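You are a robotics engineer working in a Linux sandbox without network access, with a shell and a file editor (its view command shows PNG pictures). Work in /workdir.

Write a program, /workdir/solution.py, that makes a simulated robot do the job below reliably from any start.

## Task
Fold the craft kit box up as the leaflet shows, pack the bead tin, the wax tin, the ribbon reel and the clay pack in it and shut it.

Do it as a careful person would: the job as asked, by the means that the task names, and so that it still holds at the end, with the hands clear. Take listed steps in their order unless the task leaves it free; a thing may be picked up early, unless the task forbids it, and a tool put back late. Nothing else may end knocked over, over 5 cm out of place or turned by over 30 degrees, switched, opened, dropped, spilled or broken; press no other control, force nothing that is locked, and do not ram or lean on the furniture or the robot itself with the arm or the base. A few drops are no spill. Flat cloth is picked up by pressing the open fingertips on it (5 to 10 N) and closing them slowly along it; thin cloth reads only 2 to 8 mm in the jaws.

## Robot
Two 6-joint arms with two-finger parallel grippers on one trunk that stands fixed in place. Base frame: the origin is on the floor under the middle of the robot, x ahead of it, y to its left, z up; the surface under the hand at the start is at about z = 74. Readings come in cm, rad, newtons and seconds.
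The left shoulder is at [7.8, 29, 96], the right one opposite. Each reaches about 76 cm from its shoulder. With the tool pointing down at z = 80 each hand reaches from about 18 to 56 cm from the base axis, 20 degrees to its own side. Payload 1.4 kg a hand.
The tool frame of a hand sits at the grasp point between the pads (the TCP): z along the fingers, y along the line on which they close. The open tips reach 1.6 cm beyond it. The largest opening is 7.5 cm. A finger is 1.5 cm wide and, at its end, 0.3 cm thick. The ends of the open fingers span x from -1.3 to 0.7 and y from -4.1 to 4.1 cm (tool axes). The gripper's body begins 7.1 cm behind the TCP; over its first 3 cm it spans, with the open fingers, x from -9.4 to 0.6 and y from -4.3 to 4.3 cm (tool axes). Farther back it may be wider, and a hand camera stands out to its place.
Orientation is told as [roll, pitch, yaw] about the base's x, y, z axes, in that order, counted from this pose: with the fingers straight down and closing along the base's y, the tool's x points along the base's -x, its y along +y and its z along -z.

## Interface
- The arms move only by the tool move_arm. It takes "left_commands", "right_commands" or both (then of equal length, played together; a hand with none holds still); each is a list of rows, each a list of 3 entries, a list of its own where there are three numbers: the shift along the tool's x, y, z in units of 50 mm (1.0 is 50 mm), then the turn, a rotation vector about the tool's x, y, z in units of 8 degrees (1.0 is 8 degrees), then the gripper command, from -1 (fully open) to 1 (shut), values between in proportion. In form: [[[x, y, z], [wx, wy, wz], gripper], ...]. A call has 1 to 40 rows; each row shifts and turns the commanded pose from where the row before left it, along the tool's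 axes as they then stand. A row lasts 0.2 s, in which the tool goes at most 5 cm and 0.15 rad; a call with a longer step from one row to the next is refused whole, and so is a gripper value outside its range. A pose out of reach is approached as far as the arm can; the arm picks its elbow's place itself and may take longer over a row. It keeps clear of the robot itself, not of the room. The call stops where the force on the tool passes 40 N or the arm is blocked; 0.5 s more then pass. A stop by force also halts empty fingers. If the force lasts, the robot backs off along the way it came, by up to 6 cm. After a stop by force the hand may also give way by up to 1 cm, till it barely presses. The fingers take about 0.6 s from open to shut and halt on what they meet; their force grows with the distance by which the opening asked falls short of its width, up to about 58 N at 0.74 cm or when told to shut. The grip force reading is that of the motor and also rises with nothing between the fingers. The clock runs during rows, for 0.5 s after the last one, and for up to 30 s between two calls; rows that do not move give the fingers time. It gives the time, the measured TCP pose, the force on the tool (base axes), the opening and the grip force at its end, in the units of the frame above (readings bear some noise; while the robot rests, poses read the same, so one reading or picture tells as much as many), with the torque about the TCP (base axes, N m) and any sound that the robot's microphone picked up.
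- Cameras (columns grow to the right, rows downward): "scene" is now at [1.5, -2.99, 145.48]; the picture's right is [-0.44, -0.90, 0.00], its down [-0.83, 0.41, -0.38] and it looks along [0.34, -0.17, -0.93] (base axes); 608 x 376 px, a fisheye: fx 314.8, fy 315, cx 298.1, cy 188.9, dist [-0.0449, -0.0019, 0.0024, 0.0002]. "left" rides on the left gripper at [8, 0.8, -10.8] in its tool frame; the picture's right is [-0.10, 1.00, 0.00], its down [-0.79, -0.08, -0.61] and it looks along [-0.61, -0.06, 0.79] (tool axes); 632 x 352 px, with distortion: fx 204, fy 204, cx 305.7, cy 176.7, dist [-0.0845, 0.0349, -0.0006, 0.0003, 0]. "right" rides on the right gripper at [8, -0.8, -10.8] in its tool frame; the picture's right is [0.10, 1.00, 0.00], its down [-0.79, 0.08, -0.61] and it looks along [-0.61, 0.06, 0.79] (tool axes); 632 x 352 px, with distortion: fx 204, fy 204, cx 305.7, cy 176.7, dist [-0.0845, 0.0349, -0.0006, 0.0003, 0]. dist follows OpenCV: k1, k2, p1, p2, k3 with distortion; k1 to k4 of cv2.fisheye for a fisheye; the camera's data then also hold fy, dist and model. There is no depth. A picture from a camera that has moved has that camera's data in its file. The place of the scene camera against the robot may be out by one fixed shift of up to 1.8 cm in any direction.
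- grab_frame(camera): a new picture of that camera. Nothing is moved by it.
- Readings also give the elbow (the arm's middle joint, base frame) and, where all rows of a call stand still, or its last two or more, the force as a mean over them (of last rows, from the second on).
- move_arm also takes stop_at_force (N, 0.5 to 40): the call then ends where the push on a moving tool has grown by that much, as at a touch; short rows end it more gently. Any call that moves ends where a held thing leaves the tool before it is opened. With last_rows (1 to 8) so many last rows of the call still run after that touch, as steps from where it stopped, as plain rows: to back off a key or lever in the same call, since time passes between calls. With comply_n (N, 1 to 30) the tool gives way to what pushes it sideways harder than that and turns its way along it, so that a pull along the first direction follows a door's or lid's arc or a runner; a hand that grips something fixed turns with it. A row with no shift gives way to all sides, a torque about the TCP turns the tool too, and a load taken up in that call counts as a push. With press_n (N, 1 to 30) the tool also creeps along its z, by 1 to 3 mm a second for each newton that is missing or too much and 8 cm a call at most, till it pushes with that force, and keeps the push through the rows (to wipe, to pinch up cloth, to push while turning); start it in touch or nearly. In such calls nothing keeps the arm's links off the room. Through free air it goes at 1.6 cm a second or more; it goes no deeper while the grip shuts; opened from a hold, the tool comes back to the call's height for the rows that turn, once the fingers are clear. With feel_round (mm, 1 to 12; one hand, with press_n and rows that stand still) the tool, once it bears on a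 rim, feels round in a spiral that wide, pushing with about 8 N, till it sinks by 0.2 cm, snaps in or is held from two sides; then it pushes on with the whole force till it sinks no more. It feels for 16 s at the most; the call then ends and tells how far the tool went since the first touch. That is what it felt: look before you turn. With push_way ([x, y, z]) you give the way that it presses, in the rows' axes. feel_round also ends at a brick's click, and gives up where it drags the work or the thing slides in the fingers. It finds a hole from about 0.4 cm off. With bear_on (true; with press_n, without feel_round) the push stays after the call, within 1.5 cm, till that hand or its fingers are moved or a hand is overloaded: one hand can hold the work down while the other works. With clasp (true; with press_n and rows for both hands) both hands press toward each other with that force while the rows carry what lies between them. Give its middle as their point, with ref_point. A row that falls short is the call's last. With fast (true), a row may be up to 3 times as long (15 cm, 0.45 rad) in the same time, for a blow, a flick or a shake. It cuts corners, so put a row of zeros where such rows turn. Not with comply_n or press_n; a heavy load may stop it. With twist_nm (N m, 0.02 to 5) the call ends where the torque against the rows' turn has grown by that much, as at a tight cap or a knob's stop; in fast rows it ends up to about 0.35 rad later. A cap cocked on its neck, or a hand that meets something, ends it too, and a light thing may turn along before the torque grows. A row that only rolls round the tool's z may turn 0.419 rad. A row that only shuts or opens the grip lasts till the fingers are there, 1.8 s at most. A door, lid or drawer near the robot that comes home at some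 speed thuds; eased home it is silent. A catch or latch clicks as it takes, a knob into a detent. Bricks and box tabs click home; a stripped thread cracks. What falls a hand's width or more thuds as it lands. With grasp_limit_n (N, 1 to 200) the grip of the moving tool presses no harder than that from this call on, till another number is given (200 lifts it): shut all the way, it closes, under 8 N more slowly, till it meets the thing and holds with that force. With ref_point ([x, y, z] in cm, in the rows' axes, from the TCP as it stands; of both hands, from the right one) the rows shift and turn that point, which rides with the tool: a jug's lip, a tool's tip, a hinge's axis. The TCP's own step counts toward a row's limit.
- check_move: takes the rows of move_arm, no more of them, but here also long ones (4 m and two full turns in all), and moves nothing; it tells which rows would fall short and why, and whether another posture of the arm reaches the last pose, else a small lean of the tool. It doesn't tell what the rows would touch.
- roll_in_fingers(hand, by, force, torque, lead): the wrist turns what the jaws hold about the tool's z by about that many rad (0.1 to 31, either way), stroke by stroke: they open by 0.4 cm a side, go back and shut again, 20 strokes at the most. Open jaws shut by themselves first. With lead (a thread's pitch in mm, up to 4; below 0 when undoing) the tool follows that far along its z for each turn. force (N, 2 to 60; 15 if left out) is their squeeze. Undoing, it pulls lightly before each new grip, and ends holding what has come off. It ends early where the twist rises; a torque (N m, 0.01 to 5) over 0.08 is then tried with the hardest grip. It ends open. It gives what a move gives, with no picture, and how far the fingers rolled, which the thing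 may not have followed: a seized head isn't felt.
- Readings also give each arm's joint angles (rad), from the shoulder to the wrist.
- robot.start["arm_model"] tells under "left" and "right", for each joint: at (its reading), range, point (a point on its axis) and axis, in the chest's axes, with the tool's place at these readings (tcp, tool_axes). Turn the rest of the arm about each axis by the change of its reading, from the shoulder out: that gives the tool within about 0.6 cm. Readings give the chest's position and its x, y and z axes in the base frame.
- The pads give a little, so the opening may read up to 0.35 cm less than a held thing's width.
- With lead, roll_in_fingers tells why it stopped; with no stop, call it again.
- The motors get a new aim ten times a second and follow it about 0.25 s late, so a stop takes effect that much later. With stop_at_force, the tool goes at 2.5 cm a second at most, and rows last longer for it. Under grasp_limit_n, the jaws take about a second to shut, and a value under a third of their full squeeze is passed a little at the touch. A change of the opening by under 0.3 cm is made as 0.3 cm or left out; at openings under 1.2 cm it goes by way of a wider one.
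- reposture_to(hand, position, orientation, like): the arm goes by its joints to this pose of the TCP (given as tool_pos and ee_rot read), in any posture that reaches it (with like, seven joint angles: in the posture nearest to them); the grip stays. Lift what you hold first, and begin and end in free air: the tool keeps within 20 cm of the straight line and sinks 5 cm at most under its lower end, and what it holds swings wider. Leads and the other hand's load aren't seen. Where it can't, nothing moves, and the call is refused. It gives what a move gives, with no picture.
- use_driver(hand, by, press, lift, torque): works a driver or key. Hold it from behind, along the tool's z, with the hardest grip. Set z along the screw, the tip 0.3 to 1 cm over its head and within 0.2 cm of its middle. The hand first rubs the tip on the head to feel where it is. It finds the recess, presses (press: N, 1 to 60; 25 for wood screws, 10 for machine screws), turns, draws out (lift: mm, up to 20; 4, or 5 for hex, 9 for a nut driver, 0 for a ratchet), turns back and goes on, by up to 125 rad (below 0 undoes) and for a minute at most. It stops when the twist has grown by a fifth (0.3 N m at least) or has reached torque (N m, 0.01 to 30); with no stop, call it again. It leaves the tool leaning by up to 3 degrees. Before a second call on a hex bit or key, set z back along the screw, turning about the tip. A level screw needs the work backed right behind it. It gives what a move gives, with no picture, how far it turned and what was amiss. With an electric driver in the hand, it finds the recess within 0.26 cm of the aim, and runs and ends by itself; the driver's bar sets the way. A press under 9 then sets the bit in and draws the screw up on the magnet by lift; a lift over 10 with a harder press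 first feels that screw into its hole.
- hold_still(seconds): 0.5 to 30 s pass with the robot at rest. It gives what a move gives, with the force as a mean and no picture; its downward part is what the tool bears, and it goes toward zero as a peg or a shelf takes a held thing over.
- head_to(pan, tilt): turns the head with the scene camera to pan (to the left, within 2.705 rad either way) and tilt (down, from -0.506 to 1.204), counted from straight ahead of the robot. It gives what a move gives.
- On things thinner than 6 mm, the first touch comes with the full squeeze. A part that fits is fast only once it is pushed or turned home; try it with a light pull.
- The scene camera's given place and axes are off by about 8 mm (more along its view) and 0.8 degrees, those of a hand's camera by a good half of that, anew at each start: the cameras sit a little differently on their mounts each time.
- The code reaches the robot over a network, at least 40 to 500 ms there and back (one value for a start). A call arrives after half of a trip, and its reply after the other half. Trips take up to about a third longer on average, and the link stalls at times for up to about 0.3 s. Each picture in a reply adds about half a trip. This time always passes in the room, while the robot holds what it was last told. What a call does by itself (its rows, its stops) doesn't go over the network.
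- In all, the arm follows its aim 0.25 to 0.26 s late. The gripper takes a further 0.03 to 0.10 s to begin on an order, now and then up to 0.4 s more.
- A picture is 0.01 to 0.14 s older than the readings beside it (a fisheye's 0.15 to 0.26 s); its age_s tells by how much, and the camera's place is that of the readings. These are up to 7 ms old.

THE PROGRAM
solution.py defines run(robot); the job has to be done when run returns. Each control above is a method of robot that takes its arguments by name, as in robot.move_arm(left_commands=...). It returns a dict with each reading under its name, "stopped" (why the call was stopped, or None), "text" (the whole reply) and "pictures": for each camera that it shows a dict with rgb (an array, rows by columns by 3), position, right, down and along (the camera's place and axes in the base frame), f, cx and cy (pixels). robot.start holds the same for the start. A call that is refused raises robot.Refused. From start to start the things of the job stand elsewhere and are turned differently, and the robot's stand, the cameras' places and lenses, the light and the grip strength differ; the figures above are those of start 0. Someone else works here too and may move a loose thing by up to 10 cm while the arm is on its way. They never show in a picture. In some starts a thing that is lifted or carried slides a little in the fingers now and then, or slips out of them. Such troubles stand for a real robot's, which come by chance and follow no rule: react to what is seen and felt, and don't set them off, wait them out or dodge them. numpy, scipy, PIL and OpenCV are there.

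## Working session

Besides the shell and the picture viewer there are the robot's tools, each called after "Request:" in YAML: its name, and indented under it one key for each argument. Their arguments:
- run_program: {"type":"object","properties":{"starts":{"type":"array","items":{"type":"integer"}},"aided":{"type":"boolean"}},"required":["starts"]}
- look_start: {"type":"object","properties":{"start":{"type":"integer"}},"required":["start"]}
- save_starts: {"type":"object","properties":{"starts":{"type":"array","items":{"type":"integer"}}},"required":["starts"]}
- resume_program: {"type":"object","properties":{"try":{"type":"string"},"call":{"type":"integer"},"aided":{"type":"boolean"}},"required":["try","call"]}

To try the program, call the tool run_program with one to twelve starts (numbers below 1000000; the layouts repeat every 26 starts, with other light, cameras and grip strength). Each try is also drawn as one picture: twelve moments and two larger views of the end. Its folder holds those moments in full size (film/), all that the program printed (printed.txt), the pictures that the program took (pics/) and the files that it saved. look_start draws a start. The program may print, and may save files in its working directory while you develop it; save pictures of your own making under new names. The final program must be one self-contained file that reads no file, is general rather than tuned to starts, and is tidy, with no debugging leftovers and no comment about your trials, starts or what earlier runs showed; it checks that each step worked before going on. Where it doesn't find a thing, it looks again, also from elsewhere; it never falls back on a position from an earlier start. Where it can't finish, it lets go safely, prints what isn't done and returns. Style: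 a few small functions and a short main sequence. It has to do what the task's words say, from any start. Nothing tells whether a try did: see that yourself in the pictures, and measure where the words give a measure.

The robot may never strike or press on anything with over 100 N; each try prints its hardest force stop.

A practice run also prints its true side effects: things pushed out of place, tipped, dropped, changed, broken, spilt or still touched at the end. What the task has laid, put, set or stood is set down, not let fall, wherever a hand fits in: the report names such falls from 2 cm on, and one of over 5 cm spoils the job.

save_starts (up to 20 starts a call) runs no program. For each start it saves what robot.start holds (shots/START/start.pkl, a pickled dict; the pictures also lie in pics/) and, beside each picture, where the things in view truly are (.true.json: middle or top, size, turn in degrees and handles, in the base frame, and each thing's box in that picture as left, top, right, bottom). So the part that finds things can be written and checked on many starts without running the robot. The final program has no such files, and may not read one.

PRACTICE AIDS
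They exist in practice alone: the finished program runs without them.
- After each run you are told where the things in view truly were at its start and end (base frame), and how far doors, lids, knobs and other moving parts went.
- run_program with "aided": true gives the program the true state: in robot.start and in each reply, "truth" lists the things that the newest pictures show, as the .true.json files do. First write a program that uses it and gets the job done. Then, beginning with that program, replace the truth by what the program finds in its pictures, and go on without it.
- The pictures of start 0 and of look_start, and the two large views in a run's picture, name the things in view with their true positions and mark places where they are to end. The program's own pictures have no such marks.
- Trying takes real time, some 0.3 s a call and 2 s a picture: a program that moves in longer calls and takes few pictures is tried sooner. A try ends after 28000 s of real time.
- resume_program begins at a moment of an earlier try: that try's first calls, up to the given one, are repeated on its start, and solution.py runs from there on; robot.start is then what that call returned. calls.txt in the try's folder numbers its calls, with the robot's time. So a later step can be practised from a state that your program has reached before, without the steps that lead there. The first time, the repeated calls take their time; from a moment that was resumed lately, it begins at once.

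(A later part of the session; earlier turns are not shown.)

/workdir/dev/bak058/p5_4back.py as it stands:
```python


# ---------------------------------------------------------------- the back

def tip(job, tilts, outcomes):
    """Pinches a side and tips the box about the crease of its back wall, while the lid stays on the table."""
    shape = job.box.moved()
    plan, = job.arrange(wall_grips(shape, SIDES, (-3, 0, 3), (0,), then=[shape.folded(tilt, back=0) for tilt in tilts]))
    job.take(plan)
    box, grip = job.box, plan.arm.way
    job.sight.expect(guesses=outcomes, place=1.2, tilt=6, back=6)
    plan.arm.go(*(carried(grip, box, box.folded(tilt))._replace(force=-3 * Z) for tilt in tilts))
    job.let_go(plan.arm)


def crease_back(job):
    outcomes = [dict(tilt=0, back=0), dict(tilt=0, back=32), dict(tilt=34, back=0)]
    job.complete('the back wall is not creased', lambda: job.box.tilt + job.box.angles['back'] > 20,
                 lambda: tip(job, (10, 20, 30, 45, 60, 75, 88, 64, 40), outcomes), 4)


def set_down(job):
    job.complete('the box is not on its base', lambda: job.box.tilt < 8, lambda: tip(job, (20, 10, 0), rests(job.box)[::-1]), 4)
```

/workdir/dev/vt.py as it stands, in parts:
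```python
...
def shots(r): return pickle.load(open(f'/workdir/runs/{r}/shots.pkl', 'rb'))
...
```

```bash
cd /workdir; ls runs/059_start23 | grep -v "look\|seek" ; cat runs/059_start23/printed.txt | tail; awk '$1>=540 && $1<=576' runs/059_start23/moves.txt | cut -c1-170; sed -n '/== back/,/== tuck/p' runs/059_start23/log.txt | cut -c1-170
```

```text
calls.txt
cp_back.pkl
cp_down.pkl
cp_ears.pkl
cp_front.pkl
cp_pack.pkl
cp_shut.pkl
cp_sides.pkl
cp_tuck.pkl
cp_wings.pkl
film
film.png
log.txt
moves.txt
pics
printed.txt
shots.pkl
solution.py
540 r rows 16 t1306.7 at 33.5,-22.0,83.5 miss -0.3,0.1,-0.0 lead 0.3,-0.3,0.2 2 deg want 0,0,0 F 1,-0,-0 w7.5/7.5 g0 [36.8 12.3 y-22] 
542 r rows 8 t1309.5 at 32.3,-23.0,74.2 miss -1.1,-0.1,-0.3 lead -0.0,-0.5,-0.8 1 deg want 0,0,-2 F -1,0,7 w7.5/7.5 g0 [36.8 12.3 y-22] 
543 r rows 5 t1313.7 at 32.6,-23.1,74.2 miss -0.8,-0.2,-0.3 lead -0.3,-0.3,-0.7 1 deg want 0,0,-2 F -1,-0,6 w4.0/0.0 g9 [36.8 12.3 y-22] 
544 r rows 4 t1315.3 at 33.5,-22.9,78.5 miss 0.4,0.2,-0.0 lead 0.3,-0.3,0.9 1 deg want 0,0,0 F 0,1,-1 w4.0/0.0 g7 [36.8 12.3 y-22] 
545 r rows 20 t1320.8 at 31.6,10.1,82.7 miss -0.5,0.5,0.2 lead 0.1,-0.3,-1.4 1 deg want 0,0,0 F -1,-1,-0 w2.4/0.0 g0 [36.8 12.3 y-22] 
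546 r rows 5 t1322.6 at 31.6,10.1,82.8 miss 0.1,0.0,0.1 lead -0.1,0.0,-0.1 0 deg want 0,0,0 F 0,0,0 w0.0/0.0 g0 [36.8 12.3 y-22] 
547 r rows 34 t1330.2 at 28.7,-28.0,98.0 miss -0.3,-0.0,-0.0 lead -0.5,-0.3,0.2 1 deg want 0,0,0 F 0,1,0 w0.0/0.0 g0 [36.8 12.3 y-22] 
549 l rows 9 t1334.3 at 30.7,10.9,81.8 miss -0.1,-0.0,-0.7 lead 0.5,-0.6,0.3 2 deg want 0,0,0 F -0,1,1 w7.5/7.5 g0 [36.8 12.3 y-22] 
551 l rows 8 t1337.1 at 29.8,11.3,74.5 miss -0.8,0.6,0.0 lead 0.2,-0.5,-1.3 1 deg want 0,0,-2 F -0,1,8 w7.5/7.5 g0 [36.3 12.5 y-21] T90 I90
552 l rows 5 t1341.1 at 29.7,11.0,74.5 miss -0.9,0.3,0.0 lead 0.2,-0.2,-1.3 1 deg want 0,0,-2 F 1,-0,10 w4.1/0.0 g11 [36.3 12.5 y-21] 
553 l rows 4 t1342.7 at 30.4,10.7,77.7 miss -0.2,-0.0,-0.7 lead 0.5,-0.6,1.7 2 deg want 0,0,0 F 0,-0,-1 w4.1/0.0 g11 [36.3 12.5 y-21] 
554 l rows 13 t1346.1 at 31.2,10.3,81.8 miss -0.9,0.7,-0.7 lead 0.4,-0.5,-0.2 2 deg want 0,0,0 F -1,-1,0 w4.1/0.0 g11 [36.3 12.5 y-21] 
556 l rows 7 t1348.8 at 31.3,10.2,74.3 miss -0.4,0.4,-0.2 lead -0.0,-0.1,-1.3 1 deg want 0,0,-3 F 1,1,8 w4.1/0.0 g11 [36.3 12.5 y-21] 
557 l rows 3 t1350.2 at 31.2,10.5,74.3 miss -0.5,0.6,-0.1 lead -0.1,-0.3,-0.9 0 deg want 0,0,-1 F 1,2,6 w5.1/5.0 g0 [36.3 12.4 y-21] 
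558 l rows 6 t1352.2 at 31.7,10.2,81.9 miss 0.0,0.4,-0.6 lead 0.3,-0.7,1.6 1 deg want 0,0,0 F 0,0,-0 w5.1/5.0 g0 [36.3 12.4 y-21] 
559 l rows 9 t1355.4 at 28.5,28.1,97.8 miss -0.5,0.1,-0.2 lead -0.4,0.3,0.3 1 deg want 0,0,0 F 0,-1,-0 w5.1/5.0 g0 [36.3 12.4 y-21] 
560 r rows 16 t1359.4 at 39.3,-10.2,84.0 miss -0.7,-0.3,-0.5 lead 0.2,0.3,-0.6 1 deg want 0,0,0 F -1,-1,0 w7.5/7.5 g0 [36.3 12.4 y-21] 
562 r rows 9 t1362.4 at 38.2,-11.6,74.2 miss -1.1,-0.7,-0.3 lead -0.3,0.0,-1.3 1 deg want 0,0,-2 F -2,-0,6 w7.5/7.5 g0 [36.3 12.4 y-21] 
563 r rows 5 t1366.2 at 38.7,-11.5,74.2 miss -0.7,-0.6,-0.4 lead -0.7,-0.1,-1.2 2 deg want 0,0,-2 F -1,-1,6 w4.5/0.0 g13 [36.3 12.4 y-21] 
564 r rows 4 t1367.7 at 39.2,-11.4,78.5 miss 0.2,-0.0,-0.1 lead 0.2,0.1,1.0 1 deg want 0,0,0 F 0,0,-1 w4.5/0.0 g13 [36.3 12.4 y-21] 
565 r rows 15 t1371.6 at 33.9,16.1,82.3 miss -0.2,-0.1,-0.3 lead -0.2,0.2,-1.1 1 deg want 0,0,0 F 0,-0,0 w4.5/0.0 g12 [36.3 12.4 y-21] 
567 r rows 7 t1374.3 at 33.5,15.7,76.2 miss -0.7,-0.5,1.6 lead -0.4,-0.7,-4.5 2 deg want 0,0,-3 F -1,-3,15 w4.5/0.0 g13 [36.3 12.4 y-21] 
568 r rows 5 t1376.1 at 33.5,15.7,76.2 miss -0.7,-0.5,1.6 lead -0.4,-0.7,-4.5 2 deg want 0,0,-3 F -1,-3,16 w4.5/0.0 g12 [36.3 12.4 y-21] 
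569 r rows 3 t1377.5 at 34.0,16.2,77.6 miss -0.2,0.0,-0.4 lead 0.1,0.5,1.9 2 deg want 0,0,0 F 0,-0,-0 w4.5/0.0 g13 [36.3 12.4 y-21] 
570 r rows 4 t1379.1 at 33.8,16.0,81.8 miss -0.3,-0.2,-0.7 lead 0.1,0.5,1.3 2 deg want 0,0,0 F 1,2,0 w4.5/0.0 g12 [36.3 12.4 y-21] 
572 r rows 7 t1381.8 at 33.4,15.6,76.1 miss -0.7,-0.7,1.6 lead -0.4,-0.5,-4.4 2 deg want 0,0,-3 F -2,-3,13 w4.5/0.0 g12 [36.2 12.4 y-21] 
573 r rows 3 t1383.2 at 33.9,16.5,76.1 miss -0.2,0.2,1.6 lead -0.5,-0.7,-3.5 3 deg want 0,0,-1 F -1,-2,11 w5.7/5.8 g0 [36.2 12.4 y-21] 
574 r rows 6 t1385.2 at 34.1,16.5,82.2 miss 0.0,0.3,-0.3 lead -0.2,0.2,1.9 2 deg want 0,0,0 F 0,0,-0 w5.7/5.8 g0 [36.2 12.4 y-21] 
575 r rows 25 t1391.0 at 28.7,-27.9,97.9 miss -0.3,0.1,-0.1 lead -0.5,-0.4,0.2 1 deg want 0,0,0 F 1,0,1 w5.7/5.8 g0 [36.2 12.4 y-21] 
== back c375 t857 real 987
   look 79 l True -1.0,-0.4,-0.2,0.0 {'T': '80/87', 'I': '101/92'}
   look 80 ls True -1.1,-0.2,-1.2,0.0 {'T': '80/87', 'I': '101/92'}
   slide l2 28,30,-83 31,24,-43 31,24,-44
   look 81 l True -1.2,-0.2,-1.1,0.0 {'T': '80/87'}
   STOP 387 stopped in row 22 (left hand): the arm was blocked; the commanded pose is now the measured one
   HALTED c387 stopped in row 22 (l
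   STOP 388 stopped (left hand): the held thing left the tool; the commanded pose is now the measured one
   look 82 s True -1.1,-0.2,-1.3,0.0 {'T': '80/87', 'I': '101/92'}
   look 83 l True -1.1,-0.2,-1.2,0.0 {'T': '80/87', 'lw': '17/25'}
   look 84 ls True -1.1,-0.2,-0.2,0.0 {'T': '80/87'}
 catch c403 t931 #84 [31.5 24.5 y-45] B26 lw72
   look 85 l True -1.2,-0.2,-0.2,0.0 {'T': '80/87'}
   look 86 ls True -1.0,-0.2,-0.9,0.0 {'T': '81/87'}
 overfold c412 t956 #86 [31.4 24.5 y-45] lw90
   look 88 ls True -0.9,-0.3,-1.2,0.0 {'rw': '4/20'}
 catch c423 t987 #88 [31.1 25.0 y-42] B24 rw20
   look 89 l True -1.0,-0.3,-1.4,0.0 {'rw': '5/20'}
 catch c434 t1019 #90 [30.8 24.9 y-42] rw41
   look 91 l True -1.1,-0.2,-0.6,0.0 {'T': '80/87', 'I': '101/92'}
   look 92 ls True -1.2,-0.1,-0.3,0.0 {'T': '80/87', 'I': '101/92'}
   slide l2 30,25,-42 31,24,-32 31,24,-32
   look 94 ls True -1.3,-0.3,-0.1,0.0 {'T': '80/87'}
 catch c452 t1062 #94 [31.8 23.9 y-32] lbe88 rw88
   look 96 ls True -1.3,-0.2,0.1,0.0 {'T': '80/87'}
 overfold c461 t1087 #96 [31.8 23.8 y-32] rw98
== wings c461 t1087 real 1231
   look 97 l True -1.4,-0.1,-0.4,0.0 {'T': '80/87', 'I': '102/92'}
   look 98 ls True -1.1,-0.2,-1.0,0.0 {'T': '80/87', 'I': '101/92'}
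   slide l5 31,24,-32 31,27,-52 31,27,-52
   plans l67:(-2,1,0)
 catch c479 t1139 #100 [32.4 27.2 y-51] tk18 rbe84
   plans l67:(-2,1,0)
   STOP 485 stopped in row 6 (left hand): the arm was blocked (hand on something outside); the commanded pose is now the measured on
   HALTED c485 stopped in row 6 (le
   look 102 s True -1.3,-0.2,-0.0,0.0 {'I': '100/92'}
   look 103 l True -1.3,-0.2,-0.1,0.0 {'I': '99/92'}
   look 104 ls True -1.1,-0.3,0.4,0.0 {'I': '99/92', 'lfe': '82/89'}
   slide l4 31,27,-51 28,33,-91 29,33,-91
   plans l42:(0,1,-20)
   look 106 ls True -1.1,-0.5,-0.2,0.0 {'lw': '89/66'}
 catch c508 t1221 #106 [29.8 33.5 y-92] tk56 lw66
== tuck c508 t1221 real 1366
```

```bash
cd /workdir; cat dev/p5_1flaps.py dev/p5_4back.py
```

```text
# ---------------------------------------------------------------- flaps: the sides, the lid's wings and its tuck

# The middle of each flap's crease, the heading from there to its free edge, and its length.
FLAPS = {'left side': ((0, 8.65), 90, 4.8), 'right side': ((0, -8.65), -90, 4.8),
         'left wing': ((21.3, 8.2), 90, 3.9), 'right wing': ((21.3, -8.2), -90, 3.9), 'tuck': ((26.75, 0), 0, 4.05)}
PRESS = 24


class Pincer:
    """Open jaws across a crease: the inner finger pins the card, the outer one works the flap."""

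    def __init__(self, box, flap, shift, flip, slant):
        (u, v), heading, self.length = FLAPS[flap]
        self.box, self.flap, self.flip, self.slant, self.axes = box.folded(tilt=0), flap, flip, slant, turn(2, heading)
        self.crease = vec(u, v, 0) + shift * self.axes[:, 1]

    def way(self, behind, z, tilt, width, press=0.0, pull=0.0):
        """The inner finger is so far behind the crease, and the hand is tilted so that the outer finger rises."""
        R = self.axes @ turn(1, -tilt) @ turn(2, 90 * self.flip) @ turn(1, -self.slant)
        return self.box.way(self.crease + self.axes @ vec(-behind, 0, z), R, width, self.axes @ vec(-pull, 0, -press), finger(width, self.flip))

    def descent(self, behind, tilt, slope=None):
        """Ways down onto the card; a lid that stands up at this slope is taken down round its crease."""
        slope = 0 if 'side' in self.flap else self.box.angles['back'] if slope is None else slope
        ways = [(self.way(behind, z, tilt, OPEN), share * slope) for z, share in ((7 - slope / 12, 1), (1.3, 1), (1.3, 0.5), (1.3, 0))]
        return [way._replace(at=self.box.folded(tilt=-angle).world(self.box.local(way.at))) for way, angle in ways]

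    def behind(self, arm):
        return (self.crease - self.box.local(arm.point(finger(arm.width(), self.flip)))) @ self.axes[:, 0]

    def narrowest(self, behind, tilt):
        """The tuck holds the lid shut by its spring, so it must not be folded much beyond a right angle."""
        return (self.flap == 'tuck') * ((behind - 0.7) * np.cos(np.radians(tilt)) + 4 * np.sin(np.radians(tilt)))


def pincers(box, flap):
    options = []
    for notes in product((0, -2, 2, -4, 4)[:3 if 'wing' in flap else 5], (1, -1), range(-20, 41, 10)):
        pincer, near = Pincer(box, flap, *notes), 6.5 - FLAPS[flap][2]
        ways = [pincer.descent(near, -2)[0], pincer.way(near, 0.3, -2, OPEN, PRESS), pincer.way(near, 0.3, 40, 6, PRESS, 3),
                pincer.way(4.8, 0.3, 38, 2, PRESS)]
        options.append((abs(notes[0]) + abs(notes[2] - 5) * 0.3, ways, notes))
    standing = [panel for panel in WALLS if 'side' not in flap and panel not in (flap, 'lid', 'back') and box.angles[panel] > 30]
    return Moves(options, standing and (lambda balls: box.folded(back=0, tilt=max(box.tilt, box.angles['back'])).distance(balls[:, 1:], standing)))


def catch(arm, pincer, angle, squeeze=16, top=40, gap=1.0, pull=4):
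    """Squeezes the edge of a low flap towards its crease and tilts the hand, so that the flap comes up with it."""
    way, length, a = pincer.way, pincer.length, np.radians(angle)
    behind = min(OPEN - gap - length * np.cos(a), length + 0.3)
    arm.go(*pincer.descent(behind, -2.3), way(behind, 0.3, -2.3, OPEN, PRESS), step=1.3, grasp_limit_n=200)
    arm.go(arm.way._replace(width=OPEN - gap - 1.6), step=9, still=3, grasp_limit_n=squeeze)
    behind, reach, ways = pincer.behind(arm), np.clip(arm.width() - length * np.cos(a), 0.5, 5), []
    for tilt in np.linspace(0, top, 5)[1:]:
        t, least = np.radians(tilt), pincer.narrowest(behind, tilt)
        width = max(reach * np.cos(t) + np.sqrt(max(length ** 2 - (length * np.sin(a) + reach * np.sin(t)) ** 2, 0)), least)
        ways.append(way(behind, 0.3, tilt, width, PRESS, pull)._replace(width=max(width - 1.2, least)))
    arm.go(*ways, step=0.5)
    least = pincer.narrowest(behind, 35)
    arm.go(way(behind, 0.3, 35, max(least, 1.8), PRESS, pull)._replace(width=least), step=0.6, still=3)
    release(arm, pincer, behind, PRESS / 2)


def overfold(arm, pincer):
    """Folds a standing flap far over, since it springs back by two fifths; a wing is laid right down."""
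    way, behind, flat = pincer.way, 4.9, 'wing' in pincer.flap
    press = 20 if flat else PRESS
    arm.go(*pincer.descent(behind, 15), way(behind, 0.3, 16, OPEN, press), step=1.3, grasp_limit_n=200 if flat else 18)
    if flat:
        level = way(behind, 0.3, 0, 2.5, press)
        arm.go(way(behind, 0.3, 28, 5.5, press), way(behind, 0.3, 28, 3.6, press), way(behind, 0.3, 20, 2.6, press),
               level._replace(at=level.at + level.R @ (TIP - level.off), off=TIP), way(behind, 0.3, 25, 2.6, 0.7 * press), step=0.5)
    else:
        arm.go(way(behind, 0.3, 35, 5, press), way(behind, 0.3, 35, 2.5, press)._replace(width=0), step=0.6, still=3)
    release(arm, pincer, behind, 0.7 * press)


def release(arm, pincer, behind, press):
    """Lets a flap spring back slowly; let go at once, it would swing past its rest."""
    way, width = pincer.way, max(arm.width(), 2.6)
    arm.go(way(behind, 0.3, 28, width, press), step=1.5, grasp_limit_n=200)
    arm.go(*(way(behind, 0.3, tilt, max(wider, width), press) for tilt, wider in ((28, 4.6), (22, 6), (20, OPEN))), step=0.3)
    arm.go(way(behind, 1, 20, OPEN), *pincer.descent(behind, 10, 30)[2::-1], step=2)


def rests(box):
    """Once its back is creased, the box rests either on its base or on its lid."""
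    slope = box.tilt + box.angles['back']
    return [{}] if slope < 15 else [dict(tilt=0, back=slope), dict(tilt=slope, back=0)]


def raise_flap(job, flap, least):
    """Folds a flap up till it stays at this angle."""
    def work():
        plan, = job.arrange(pincers(job.box.moved(), flap), shapes=[job.box.folded(0, back=0)] * ('side' not in flap))
        job.approach(plan)
        pincer, angle = Pincer(job.box, flap, *plan.notes), job.box.angles[flap]
        guesses = [{**rest, flap: a} for rest in rests(job.box) for a in range(0, 100, 15)]
        job.sight.expect(guesses=guesses, place=0.5, tilt=3 * ('side' not in flap), back=3 * ('side' not in flap), **{flap: 9})
        if angle < 50:
            catch(plan.arm, pincer, max(angle, 0))
        else:
            overfold(plan.arm, pincer)
            job.overfolds[flap] += 1

    job.complete(f'the {flap} is not up', lambda: job.box.angles[flap] >= least - 4 * job.overfolds[flap], work, 12)


def raise_flaps(job, flaps, least):
    for flap in sorted(flaps, key=lambda flap: share_out(job.rig, job.room, job.box, [pincers(job.box.moved(), flap)])[0]):
        raise_flap(job, flap, least)


# ---------------------------------------------------------------- the back

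def tip(job, courses, outcomes):
    """Pinches a side and tips the box about the crease of its back wall, while the lid stays on the table."""
    plan, = job.arrange(wall_grips(job.box.moved(), SIDES, (-3, 0, 3), (0,), courses=courses), shapes=[job.box.folded(0)])
    job.take(plan)
    box, grip = job.box, plan.arm.way
    job.sight.expect(guesses=outcomes, place=1.2, tilt=6, back=6)
    plan.arm.go(*(carried(grip, box, box.folded(tilt))._replace(force=-3 * Z) for tilt in plan.notes[2]))
    job.let_go(plan.arm)


def crease_back(job):
    """The back is folded to a right angle, or nearly so where the hand has no room for that."""
    courses = [(2 * (88 - top), (10, 20, 30, 45, 60, top - 8, top, 60, top - 48)) for top in (88, 80, 72)]
    outcomes = [dict(tilt=0, back=0), dict(tilt=0, back=28), dict(tilt=32, back=0)]
    job.complete('the back wall is not creased', lambda: job.box.tilt + job.box.angles['back'] > 15, lambda: tip(job, courses, outcomes), 4)


def set_down(job):
    job.complete('the box is not on its base', lambda: job.box.tilt < 8, lambda: tip(job, [(0, (20, 10, 0))], rests(job.box)[::-1]), 4)
```

```bash
cd /workdir; awk '$1>=526' runs/059_start14/moves.txt | cut -c1-170; head -1 runs/059_start14/log.txt; grep -h "draw" runs/059_start*/log.txt runs/058_start*/log.txt; python3 - <<'E'
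import pickle
L=pickle.load(open('tmp/lay.pkl','rb'))
for s in (1,3,6,14,15,20,21):
    T=L[s]; print(s, {k:([round(x,1) for x in v['centre'][:2]], round(v.get('yaw',0))) for k,v in T.items() if k in ('bead tin','wax tin','ribbon reel','clay pack') or 'tray' in k})
S=pickle.load(open('runs/059_start14/shots.pkl','rb'))
for s in S[-5:]:
    print(s.get('seek'), s.get('tray'), {k:[round(x,1) for x in v['centre']] for k,v in s['T'].items() if 'tray' in k or 'reel' in k})
E
```

```text
526 r rows 3 t1417.2 at 37.2,15.4,74.3 miss -0.6,-0.4,-0.1 lead -0.3,-0.5,-1.9 1 deg want 0,0,-1 F -1,-2,4 w4.6/4.6 g0 [40.4 11.5 y79] 
527 r rows 6 t1419.5 at 37.7,16.0,82.1 miss -0.1,0.2,-0.4 lead 0.2,0.2,1.8 1 deg want 0,0,0 F 0,0,-1 w4.6/4.6 g0 [40.4 11.5 y79] 
528 r rows 21 t1425.0 at 28.8,-27.8,98.1 miss -0.2,0.2,0.1 lead -0.6,-0.4,0.0 1 deg want 0,0,0 F 1,1,0 w4.6/4.6 g0 [40.4 11.5 y79] 
529 l rows 13 t1428.8 at 55.6,0.2,82.9 miss -0.5,-1.2,-0.6 lead 0.9,0.8,0.3 2 deg want 0,0,0 F -1,1,0 w7.5/7.5 g0 [40.4 11.5 y79] 
531 l rows 31 t1436.9 at 52.7,2.8,79.5 miss -0.6,-0.7,-1.0 lead 0.9,0.4,2.4 2 deg want 0,0,0 F -0,-0,-1 w0.0/0.0 g11 [40.4 11.5 y79] 
532 l rows 13 t1440.6 at 28.8,27.5,97.6 miss -0.2,-0.5,-0.4 lead -0.6,0.4,0.5 2 deg want 0,0,0 F 1,1,-0 w0.0/0.0 g12 [40.4 11.5 y79] 
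room [63.2 -1.9 58.5] [16.9 59.  50.3] [34.9 7.7 y69] 
 draw c531 [61.2 -0.4 57.9]
 draw c478 [58.7 -3.5 23.6]
1 {'bead tin': ([58.0, -7.2], 36), 'wax tin': ([65.7, -1.6], 36), 'ribbon reel': ([52.3, 0.5], 36), 'clay pack': ([60.0, 6.2], 36), 'supplies tray': ([np.float64(59.0), np.float64(-0.5)], 36)}
3 {'bead tin': ([65.9, -14.6], 92), 'wax tin': ([65.6, -5.1], 92), 'ribbon reel': ([56.3, -15.0], 92), 'clay pack': ([56.0, -5.4], 92), 'supplies tray': ([np.float64(61.0), np.float64(-10.0)], 92)}
6 {'bead tin': ([55.2, 1.4], -63), 'wax tin': ([59.6, -7.1], -63), 'ribbon reel': ([63.7, 5.8], -63), 'clay pack': ([68.1, -2.7], -63), 'supplies tray': ([np.float64(61.6), np.float64(-0.7)], -63)}
14 {'bead tin': ([60.6, 5.2], -122), 'wax tin': ([55.5, -2.9], -122), 'ribbon reel': ([68.7, 0.1], -122), 'clay pack': ([63.6, -8.0], -122), 'supplies tray': ([np.float64(62.1), np.float64(-1.4)], -122)}
15 {'bead tin': ([55.4, -5.6], -44), 'wax tin': ([62.3, -12.4], -44), 'ribbon reel': ([62.1, 1.2], -44), 'clay pack': ([69.0, -5.5], -44), 'supplies tray': ([np.float64(62.2), np.float64(-5.6)], -44)}
20 {'bead tin': ([58.8, -4.1], -17), 'wax tin': ([68.0, -6.9], -17), 'ribbon reel': ([61.6, 5.1], -17), 'clay pack': ([70.8, 2.2], -17), 'supplies tray': ([np.float64(64.8), np.float64(-0.9)], -17)}
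21 {'bead tin': ([57.6, 2.5], -137), 'wax tin': ([50.5, -4.0], -137), 'ribbon reel': ([64.0, -4.6], -137), 'clay pack': ([57.0, -11.1], -137), 'supplies tray': ([57.3, -4.3], -137)}
511 [63.25  -1.875 58.5  ] {'ribbon reel': [69.6, 0.2, 75.3], 'supplies tray': [63.1, -1.3, 74.5]}
517 [63.25  -1.875 58.5  ] {'ribbon reel': [69.7, 0.2, 75.3], 'supplies tray': [63.2, -1.3, 74.5]}
519 [63.25  -1.875 58.5  ] {'ribbon reel': [69.7, 0.2, 75.3], 'supplies tray': [63.2, -1.3, 74.5]}
None None {'ribbon reel': [69.7, 0.2, 75.3], 'supplies tray': [63.2, -1.2, 74.5]}
533 [61.22130219 -0.40168942 57.9375    ] {'ribbon reel': [68.0, 0.9, 75.3], 'supplies tray': [61.4, -0.4, 74.5]}
```

```bash
cd /workdir; awk '$1>=494' runs/059_start4/moves.txt | cut -c1-180;  awk '$1>=496' runs/059_start1/moves.txt | cut -c1-180
```

```text
495 l rows 10 t1308.5 at 33.2,21.6,77.3 miss -0.8,0.4,-0.3 lead 0.5,-0.7,0.3 1 deg want 0,0,0 F 1,1,0 w0.0/0.0 g41 [33.7 13.0 y-90] 
496 r rows 10 t1311.5 at 34.6,-16.6,88.7 miss -0.2,0.0,-0.4 lead -0.1,-0.1,-0.6 1 deg want 0,0,0 F -0,0,1 w0.0/0.0 g42 [33.7 13.0 y-90] 
498 r rows 40 t1321.2 at 34.0,7.2,90.6 miss -0.2,-4.5,7.8 lead 0.3,5.5,-8.8 5 deg want -0,2,-3 F -2,-2,0 w0.0/0.0 g41 [33.5 13.8 y-91] L9
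499 r rows 14 t1325.0 at 33.8,12.8,82.9 miss -0.3,1.1,0.1 lead 0.4,0.0,-1.1 2 deg want -0,2,-3 F -2,-2,1 w0.0/0.0 g41 [33.5 13.8 y-91] B90 L59 lbe90
503 l rows 11 t1330.4 at 33.6,25.6,84.1 miss -0.3,0.1,0.1 lead 0.7,-0.1,0.7 1 deg want 0,0,0 F -1,-0,-0 w0.0/0.0 g41 [33.5 13.8 y-91] 
504 l rows 14 t1334.2 at 33.0,18.9,80.1 miss -0.7,-0.7,0.1 lead 0.1,-1.1,-0.4 2 deg want -0,-5,0 F 0,2,1 w0.0/0.0 g41 [33.4 12.3 y-91] B86 L76 tk89
504 r rows 14 t1334.2 at 33.6,13.6,82.3 miss 0.0,1.8,-0.2 lead 0.2,0.4,0.1 1 deg want 0,4,-2 F 0,-1,-0 w0.0/0.0 g41 [33.4 12.3 y-91] 
508 l rows 14 t1340.1 at 33.1,16.8,79.4 miss -0.5,-1.2,0.2 lead -0.0,-0.6,-0.3 2 deg want -0,-5,0 F -1,2,2 w0.0/0.0 g41 [33.1 10.2 y-93] T87 B90 L74 tk95 rbe90
508 r rows 14 t1340.1 at 35.2,13.3,81.5 miss 1.6,0.6,1.6 lead -2.6,-1.7,-7.8 10 deg want 0,4,-16 F 1,-10,21 w0.0/0.0 g42 [33.1 10.2 y-93] 
509 l rows 6 t1342.2 at 32.8,16.7,80.3 miss -0.8,-1.3,0.4 lead 0.9,-0.7,1.0 2 deg want -0,-5,0 F 0,-0,-0 w0.0/0.0 g41 [33.1 10.2 y-93] I92 B86 L79 tk89
509 r rows 6 t1342.2 at 33.8,13.7,82.2 miss 0.2,1.9,-0.2 lead -0.3,-0.6,0.9 1 deg want 0,4,-2 F 1,1,-2 w0.0/0.0 g42 [33.1 10.2 y-93] 
513 l rows 15 t1348.4 at 33.4,14.5,79.6 miss -0.2,-1.4,0.4 lead 0.2,-0.6,-0.3 1 deg want -0,-5,0 F 0,4,1 w0.0/0.0 g41 [33.2 8.5 y-95] B89 L94 tk86 RS90
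513 r rows 15 t1348.4 at 34.7,12.5,77.6 miss 1.1,-0.2,-2.3 lead -2.1,-1.1,-3.8 7 deg want 0,4,-16 F 0,-6,9 w0.0/0.0 g41 [33.2 8.5 y-95] 
514 l rows 2 t1349.7 at 33.6,15.6,79.1 miss 0.0,-0.3,-0.1 lead -0.1,0.4,-0.6 2 deg want 0,0,0 F -1,-0,0 w0.0/0.0 g41 [33.2 8.5 y-95] 
514 r rows 2 t1349.7 at 34.7,12.2,77.6 miss 1.1,-0.5,-2.4 lead -2.5,-3.6,-4.8 12 deg want 0,0,-16 F 2,-2,12 w0.0/0.0 g41 [33.2 8.5 y-95] 
515 l rows 8 t1352.2 at 33.6,21.8,83.9 miss -0.3,0.3,-0.0 lead 0.8,-0.0,0.9 1 deg want 0,0,0 F 1,0,-0 w0.0/0.0 g40 [33.2 8.5 y-95] 
516 r rows 19 t1357.0 at 33.0,12.1,78.1 miss -0.4,-0.8,-1.0 lead -1.7,-3.7,-6.1 11 deg want 0,0,-14 F 1,-2,15 w0.0/0.0 g42 [32.0 6.1 y-96] T89 B88 tk83
517 r rows 15 t1360.9 at 33.4,12.7,89.2 miss 0.0,-0.2,-0.8 lead -0.0,0.3,1.9 1 deg want 0,0,0 F 0,0,-1 w0.0/0.0 g42 [32.0 6.1 y-96] 
518 l rows 8 t1363.4 at 28.5,28.3,98.4 miss -0.5,0.3,0.4 lead 0.5,-0.3,0.4 1 deg want 0,0,0 F -0,1,-1 w0.0/0.0 g41 [32.0 6.1 y-96] 
519 r rows 17 t1367.8 at 28.9,-28.3,97.4 miss -0.1,-0.3,-0.6 lead -0.7,-0.1,0.7 1 deg want 0,0,0 F 1,0,0 w0.0/0.0 g41 [32.0 6.1 y-96] 
496 r rows 10 t1132.7 at 35.0,11.1,77.6 miss 0.5,-0.2,0.0 lead -0.7,0.4,-0.5 2 deg want 0,0,0 F -2,-2,0 w0.0/0.0 g39 [38.3 18.1 y64] 
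497 l rows 12 t1136.0 at 51.8,45.8,88.5 miss 0.1,0.4,-0.1 lead 0.4,0.2,-0.4 1 deg want 0,0,0 F -1,-1,-0 w0.0/0.0 g42 [38.3 18.1 y64] 
499 l rows 40 t1145.1 at 40.2,24.9,90.7 miss 1.2,4.7,7.9 lead -1.9,-4.8,-9.7 18 deg want -1,-1,-3 F 2,1,1 w0.0/0.0 g42 [38.2 17.9 y64] B85 L10
500 l rows 14 t1148.6 at 38.2,19.7,82.8 miss -0.7,-0.5,0.1 lead -0.2,0.0,-1.4 1 deg want -1,-1,-3 F -1,1,3 w0.0/0.0 g42 [38.0 17.9 y65] B90 L59 rbe90
504 r rows 11 t1152.7 at 32.8,7.1,83.4 miss 0.2,-0.3,-0.5 lead -0.1,0.6,1.4 1 deg want 0,0,0 F -1,-1,-1 w0.0/0.0 g38 [38.0 17.9 y65] 
505 l rows 14 t1156.2 at 37.8,19.1,82.3 miss -0.8,-0.5,-0.2 lead -0.5,-0.8,0.3 1 deg want -2,-4,-2 F 2,2,0 w0.0/0.0 g42 [38.4 18.4 y67] B87 L71 tk113
505 r rows 14 t1156.2 at 36.6,13.3,80.4 miss 1.6,0.6,0.4 lead 0.0,1.5,0.3 3 deg want 2,4,0 F -4,-3,1 w0.0/0.0 g38 [38.4 18.4 y67] 
509 l rows 13 t1160.7 at 37.4,19.3,79.6 miss -0.8,0.4,-0.3 lead -1.7,0.2,-4.0 6 deg want -2,-4,-16 F 2,6,17 w0.0/0.0 g42 [37.9 18.8 y76] L85
509 r rows 13 t1160.7 at 36.9,13.0,78.6 miss 1.3,0.1,-0.6 lead -0.2,1.6,1.3 4 deg want 2,4,0 F -3,-4,-0 w0.0/0.0 g38 [37.9 18.8 y76] 
510 l rows 1 t1161.9 at 37.5,19.4,79.4 miss -0.7,0.5,-0.5 lead -0.6,1.5,-4.5 7 deg want 0,0,-16 F 0,2,18 w0.0/0.0 g42 [37.9 18.8 y76] 
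510 r rows 1 t1161.9 at 36.9,13.0,78.6 miss 1.3,0.0,-0.6 lead -1.2,0.2,0.3 2 deg want 0,0,0 F 0,1,2 w0.0/0.0 g39 [37.9 18.8 y76] 
511 r rows 8 t1164.2 at 33.8,7.3,82.9 miss 0.4,-0.5,-1.1 lead -0.4,0.2,1.5 2 deg want 0,0,0 F 2,1,-1 w0.0/0.0 g38 [37.2 17.7 y71] L89 tk106
512 l rows 16 t1168.0 at 36.5,16.2,79.2 miss -0.4,0.6,0.1 lead -1.3,1.4,-4.5 7 deg want -0,-0,-14 F 0,4,19 w0.0/0.0 g41 [37.2 17.8 y71] B90 L85 tk94
513 l rows 15 t1171.7 at 36.8,15.8,90.0 miss 0.0,0.1,-0.0 lead 0.2,-0.4,1.1 1 deg want 0,0,0 F -0,1,-1 w0.0/0.0 g42 [37.2 17.7 y71] B87 L87 tk91
514 l rows 14 t1175.3 at 28.7,27.9,98.3 miss -0.3,-0.1,0.3 lead -0.6,0.5,-0.2 1 deg want 0,0,0 F 2,-1,0 w0.0/0.0 g41 [37.2 17.7 y71] 
515 r rows 12 t1178.4 at 29.1,-28.0,98.2 miss 0.1,-0.0,0.2 lead -1.0,-0.4,-0.1 1 deg want 0,0,0 F 0,0,-0 w0.0/0.0 g39 [37.2 17.7 y71] 
```

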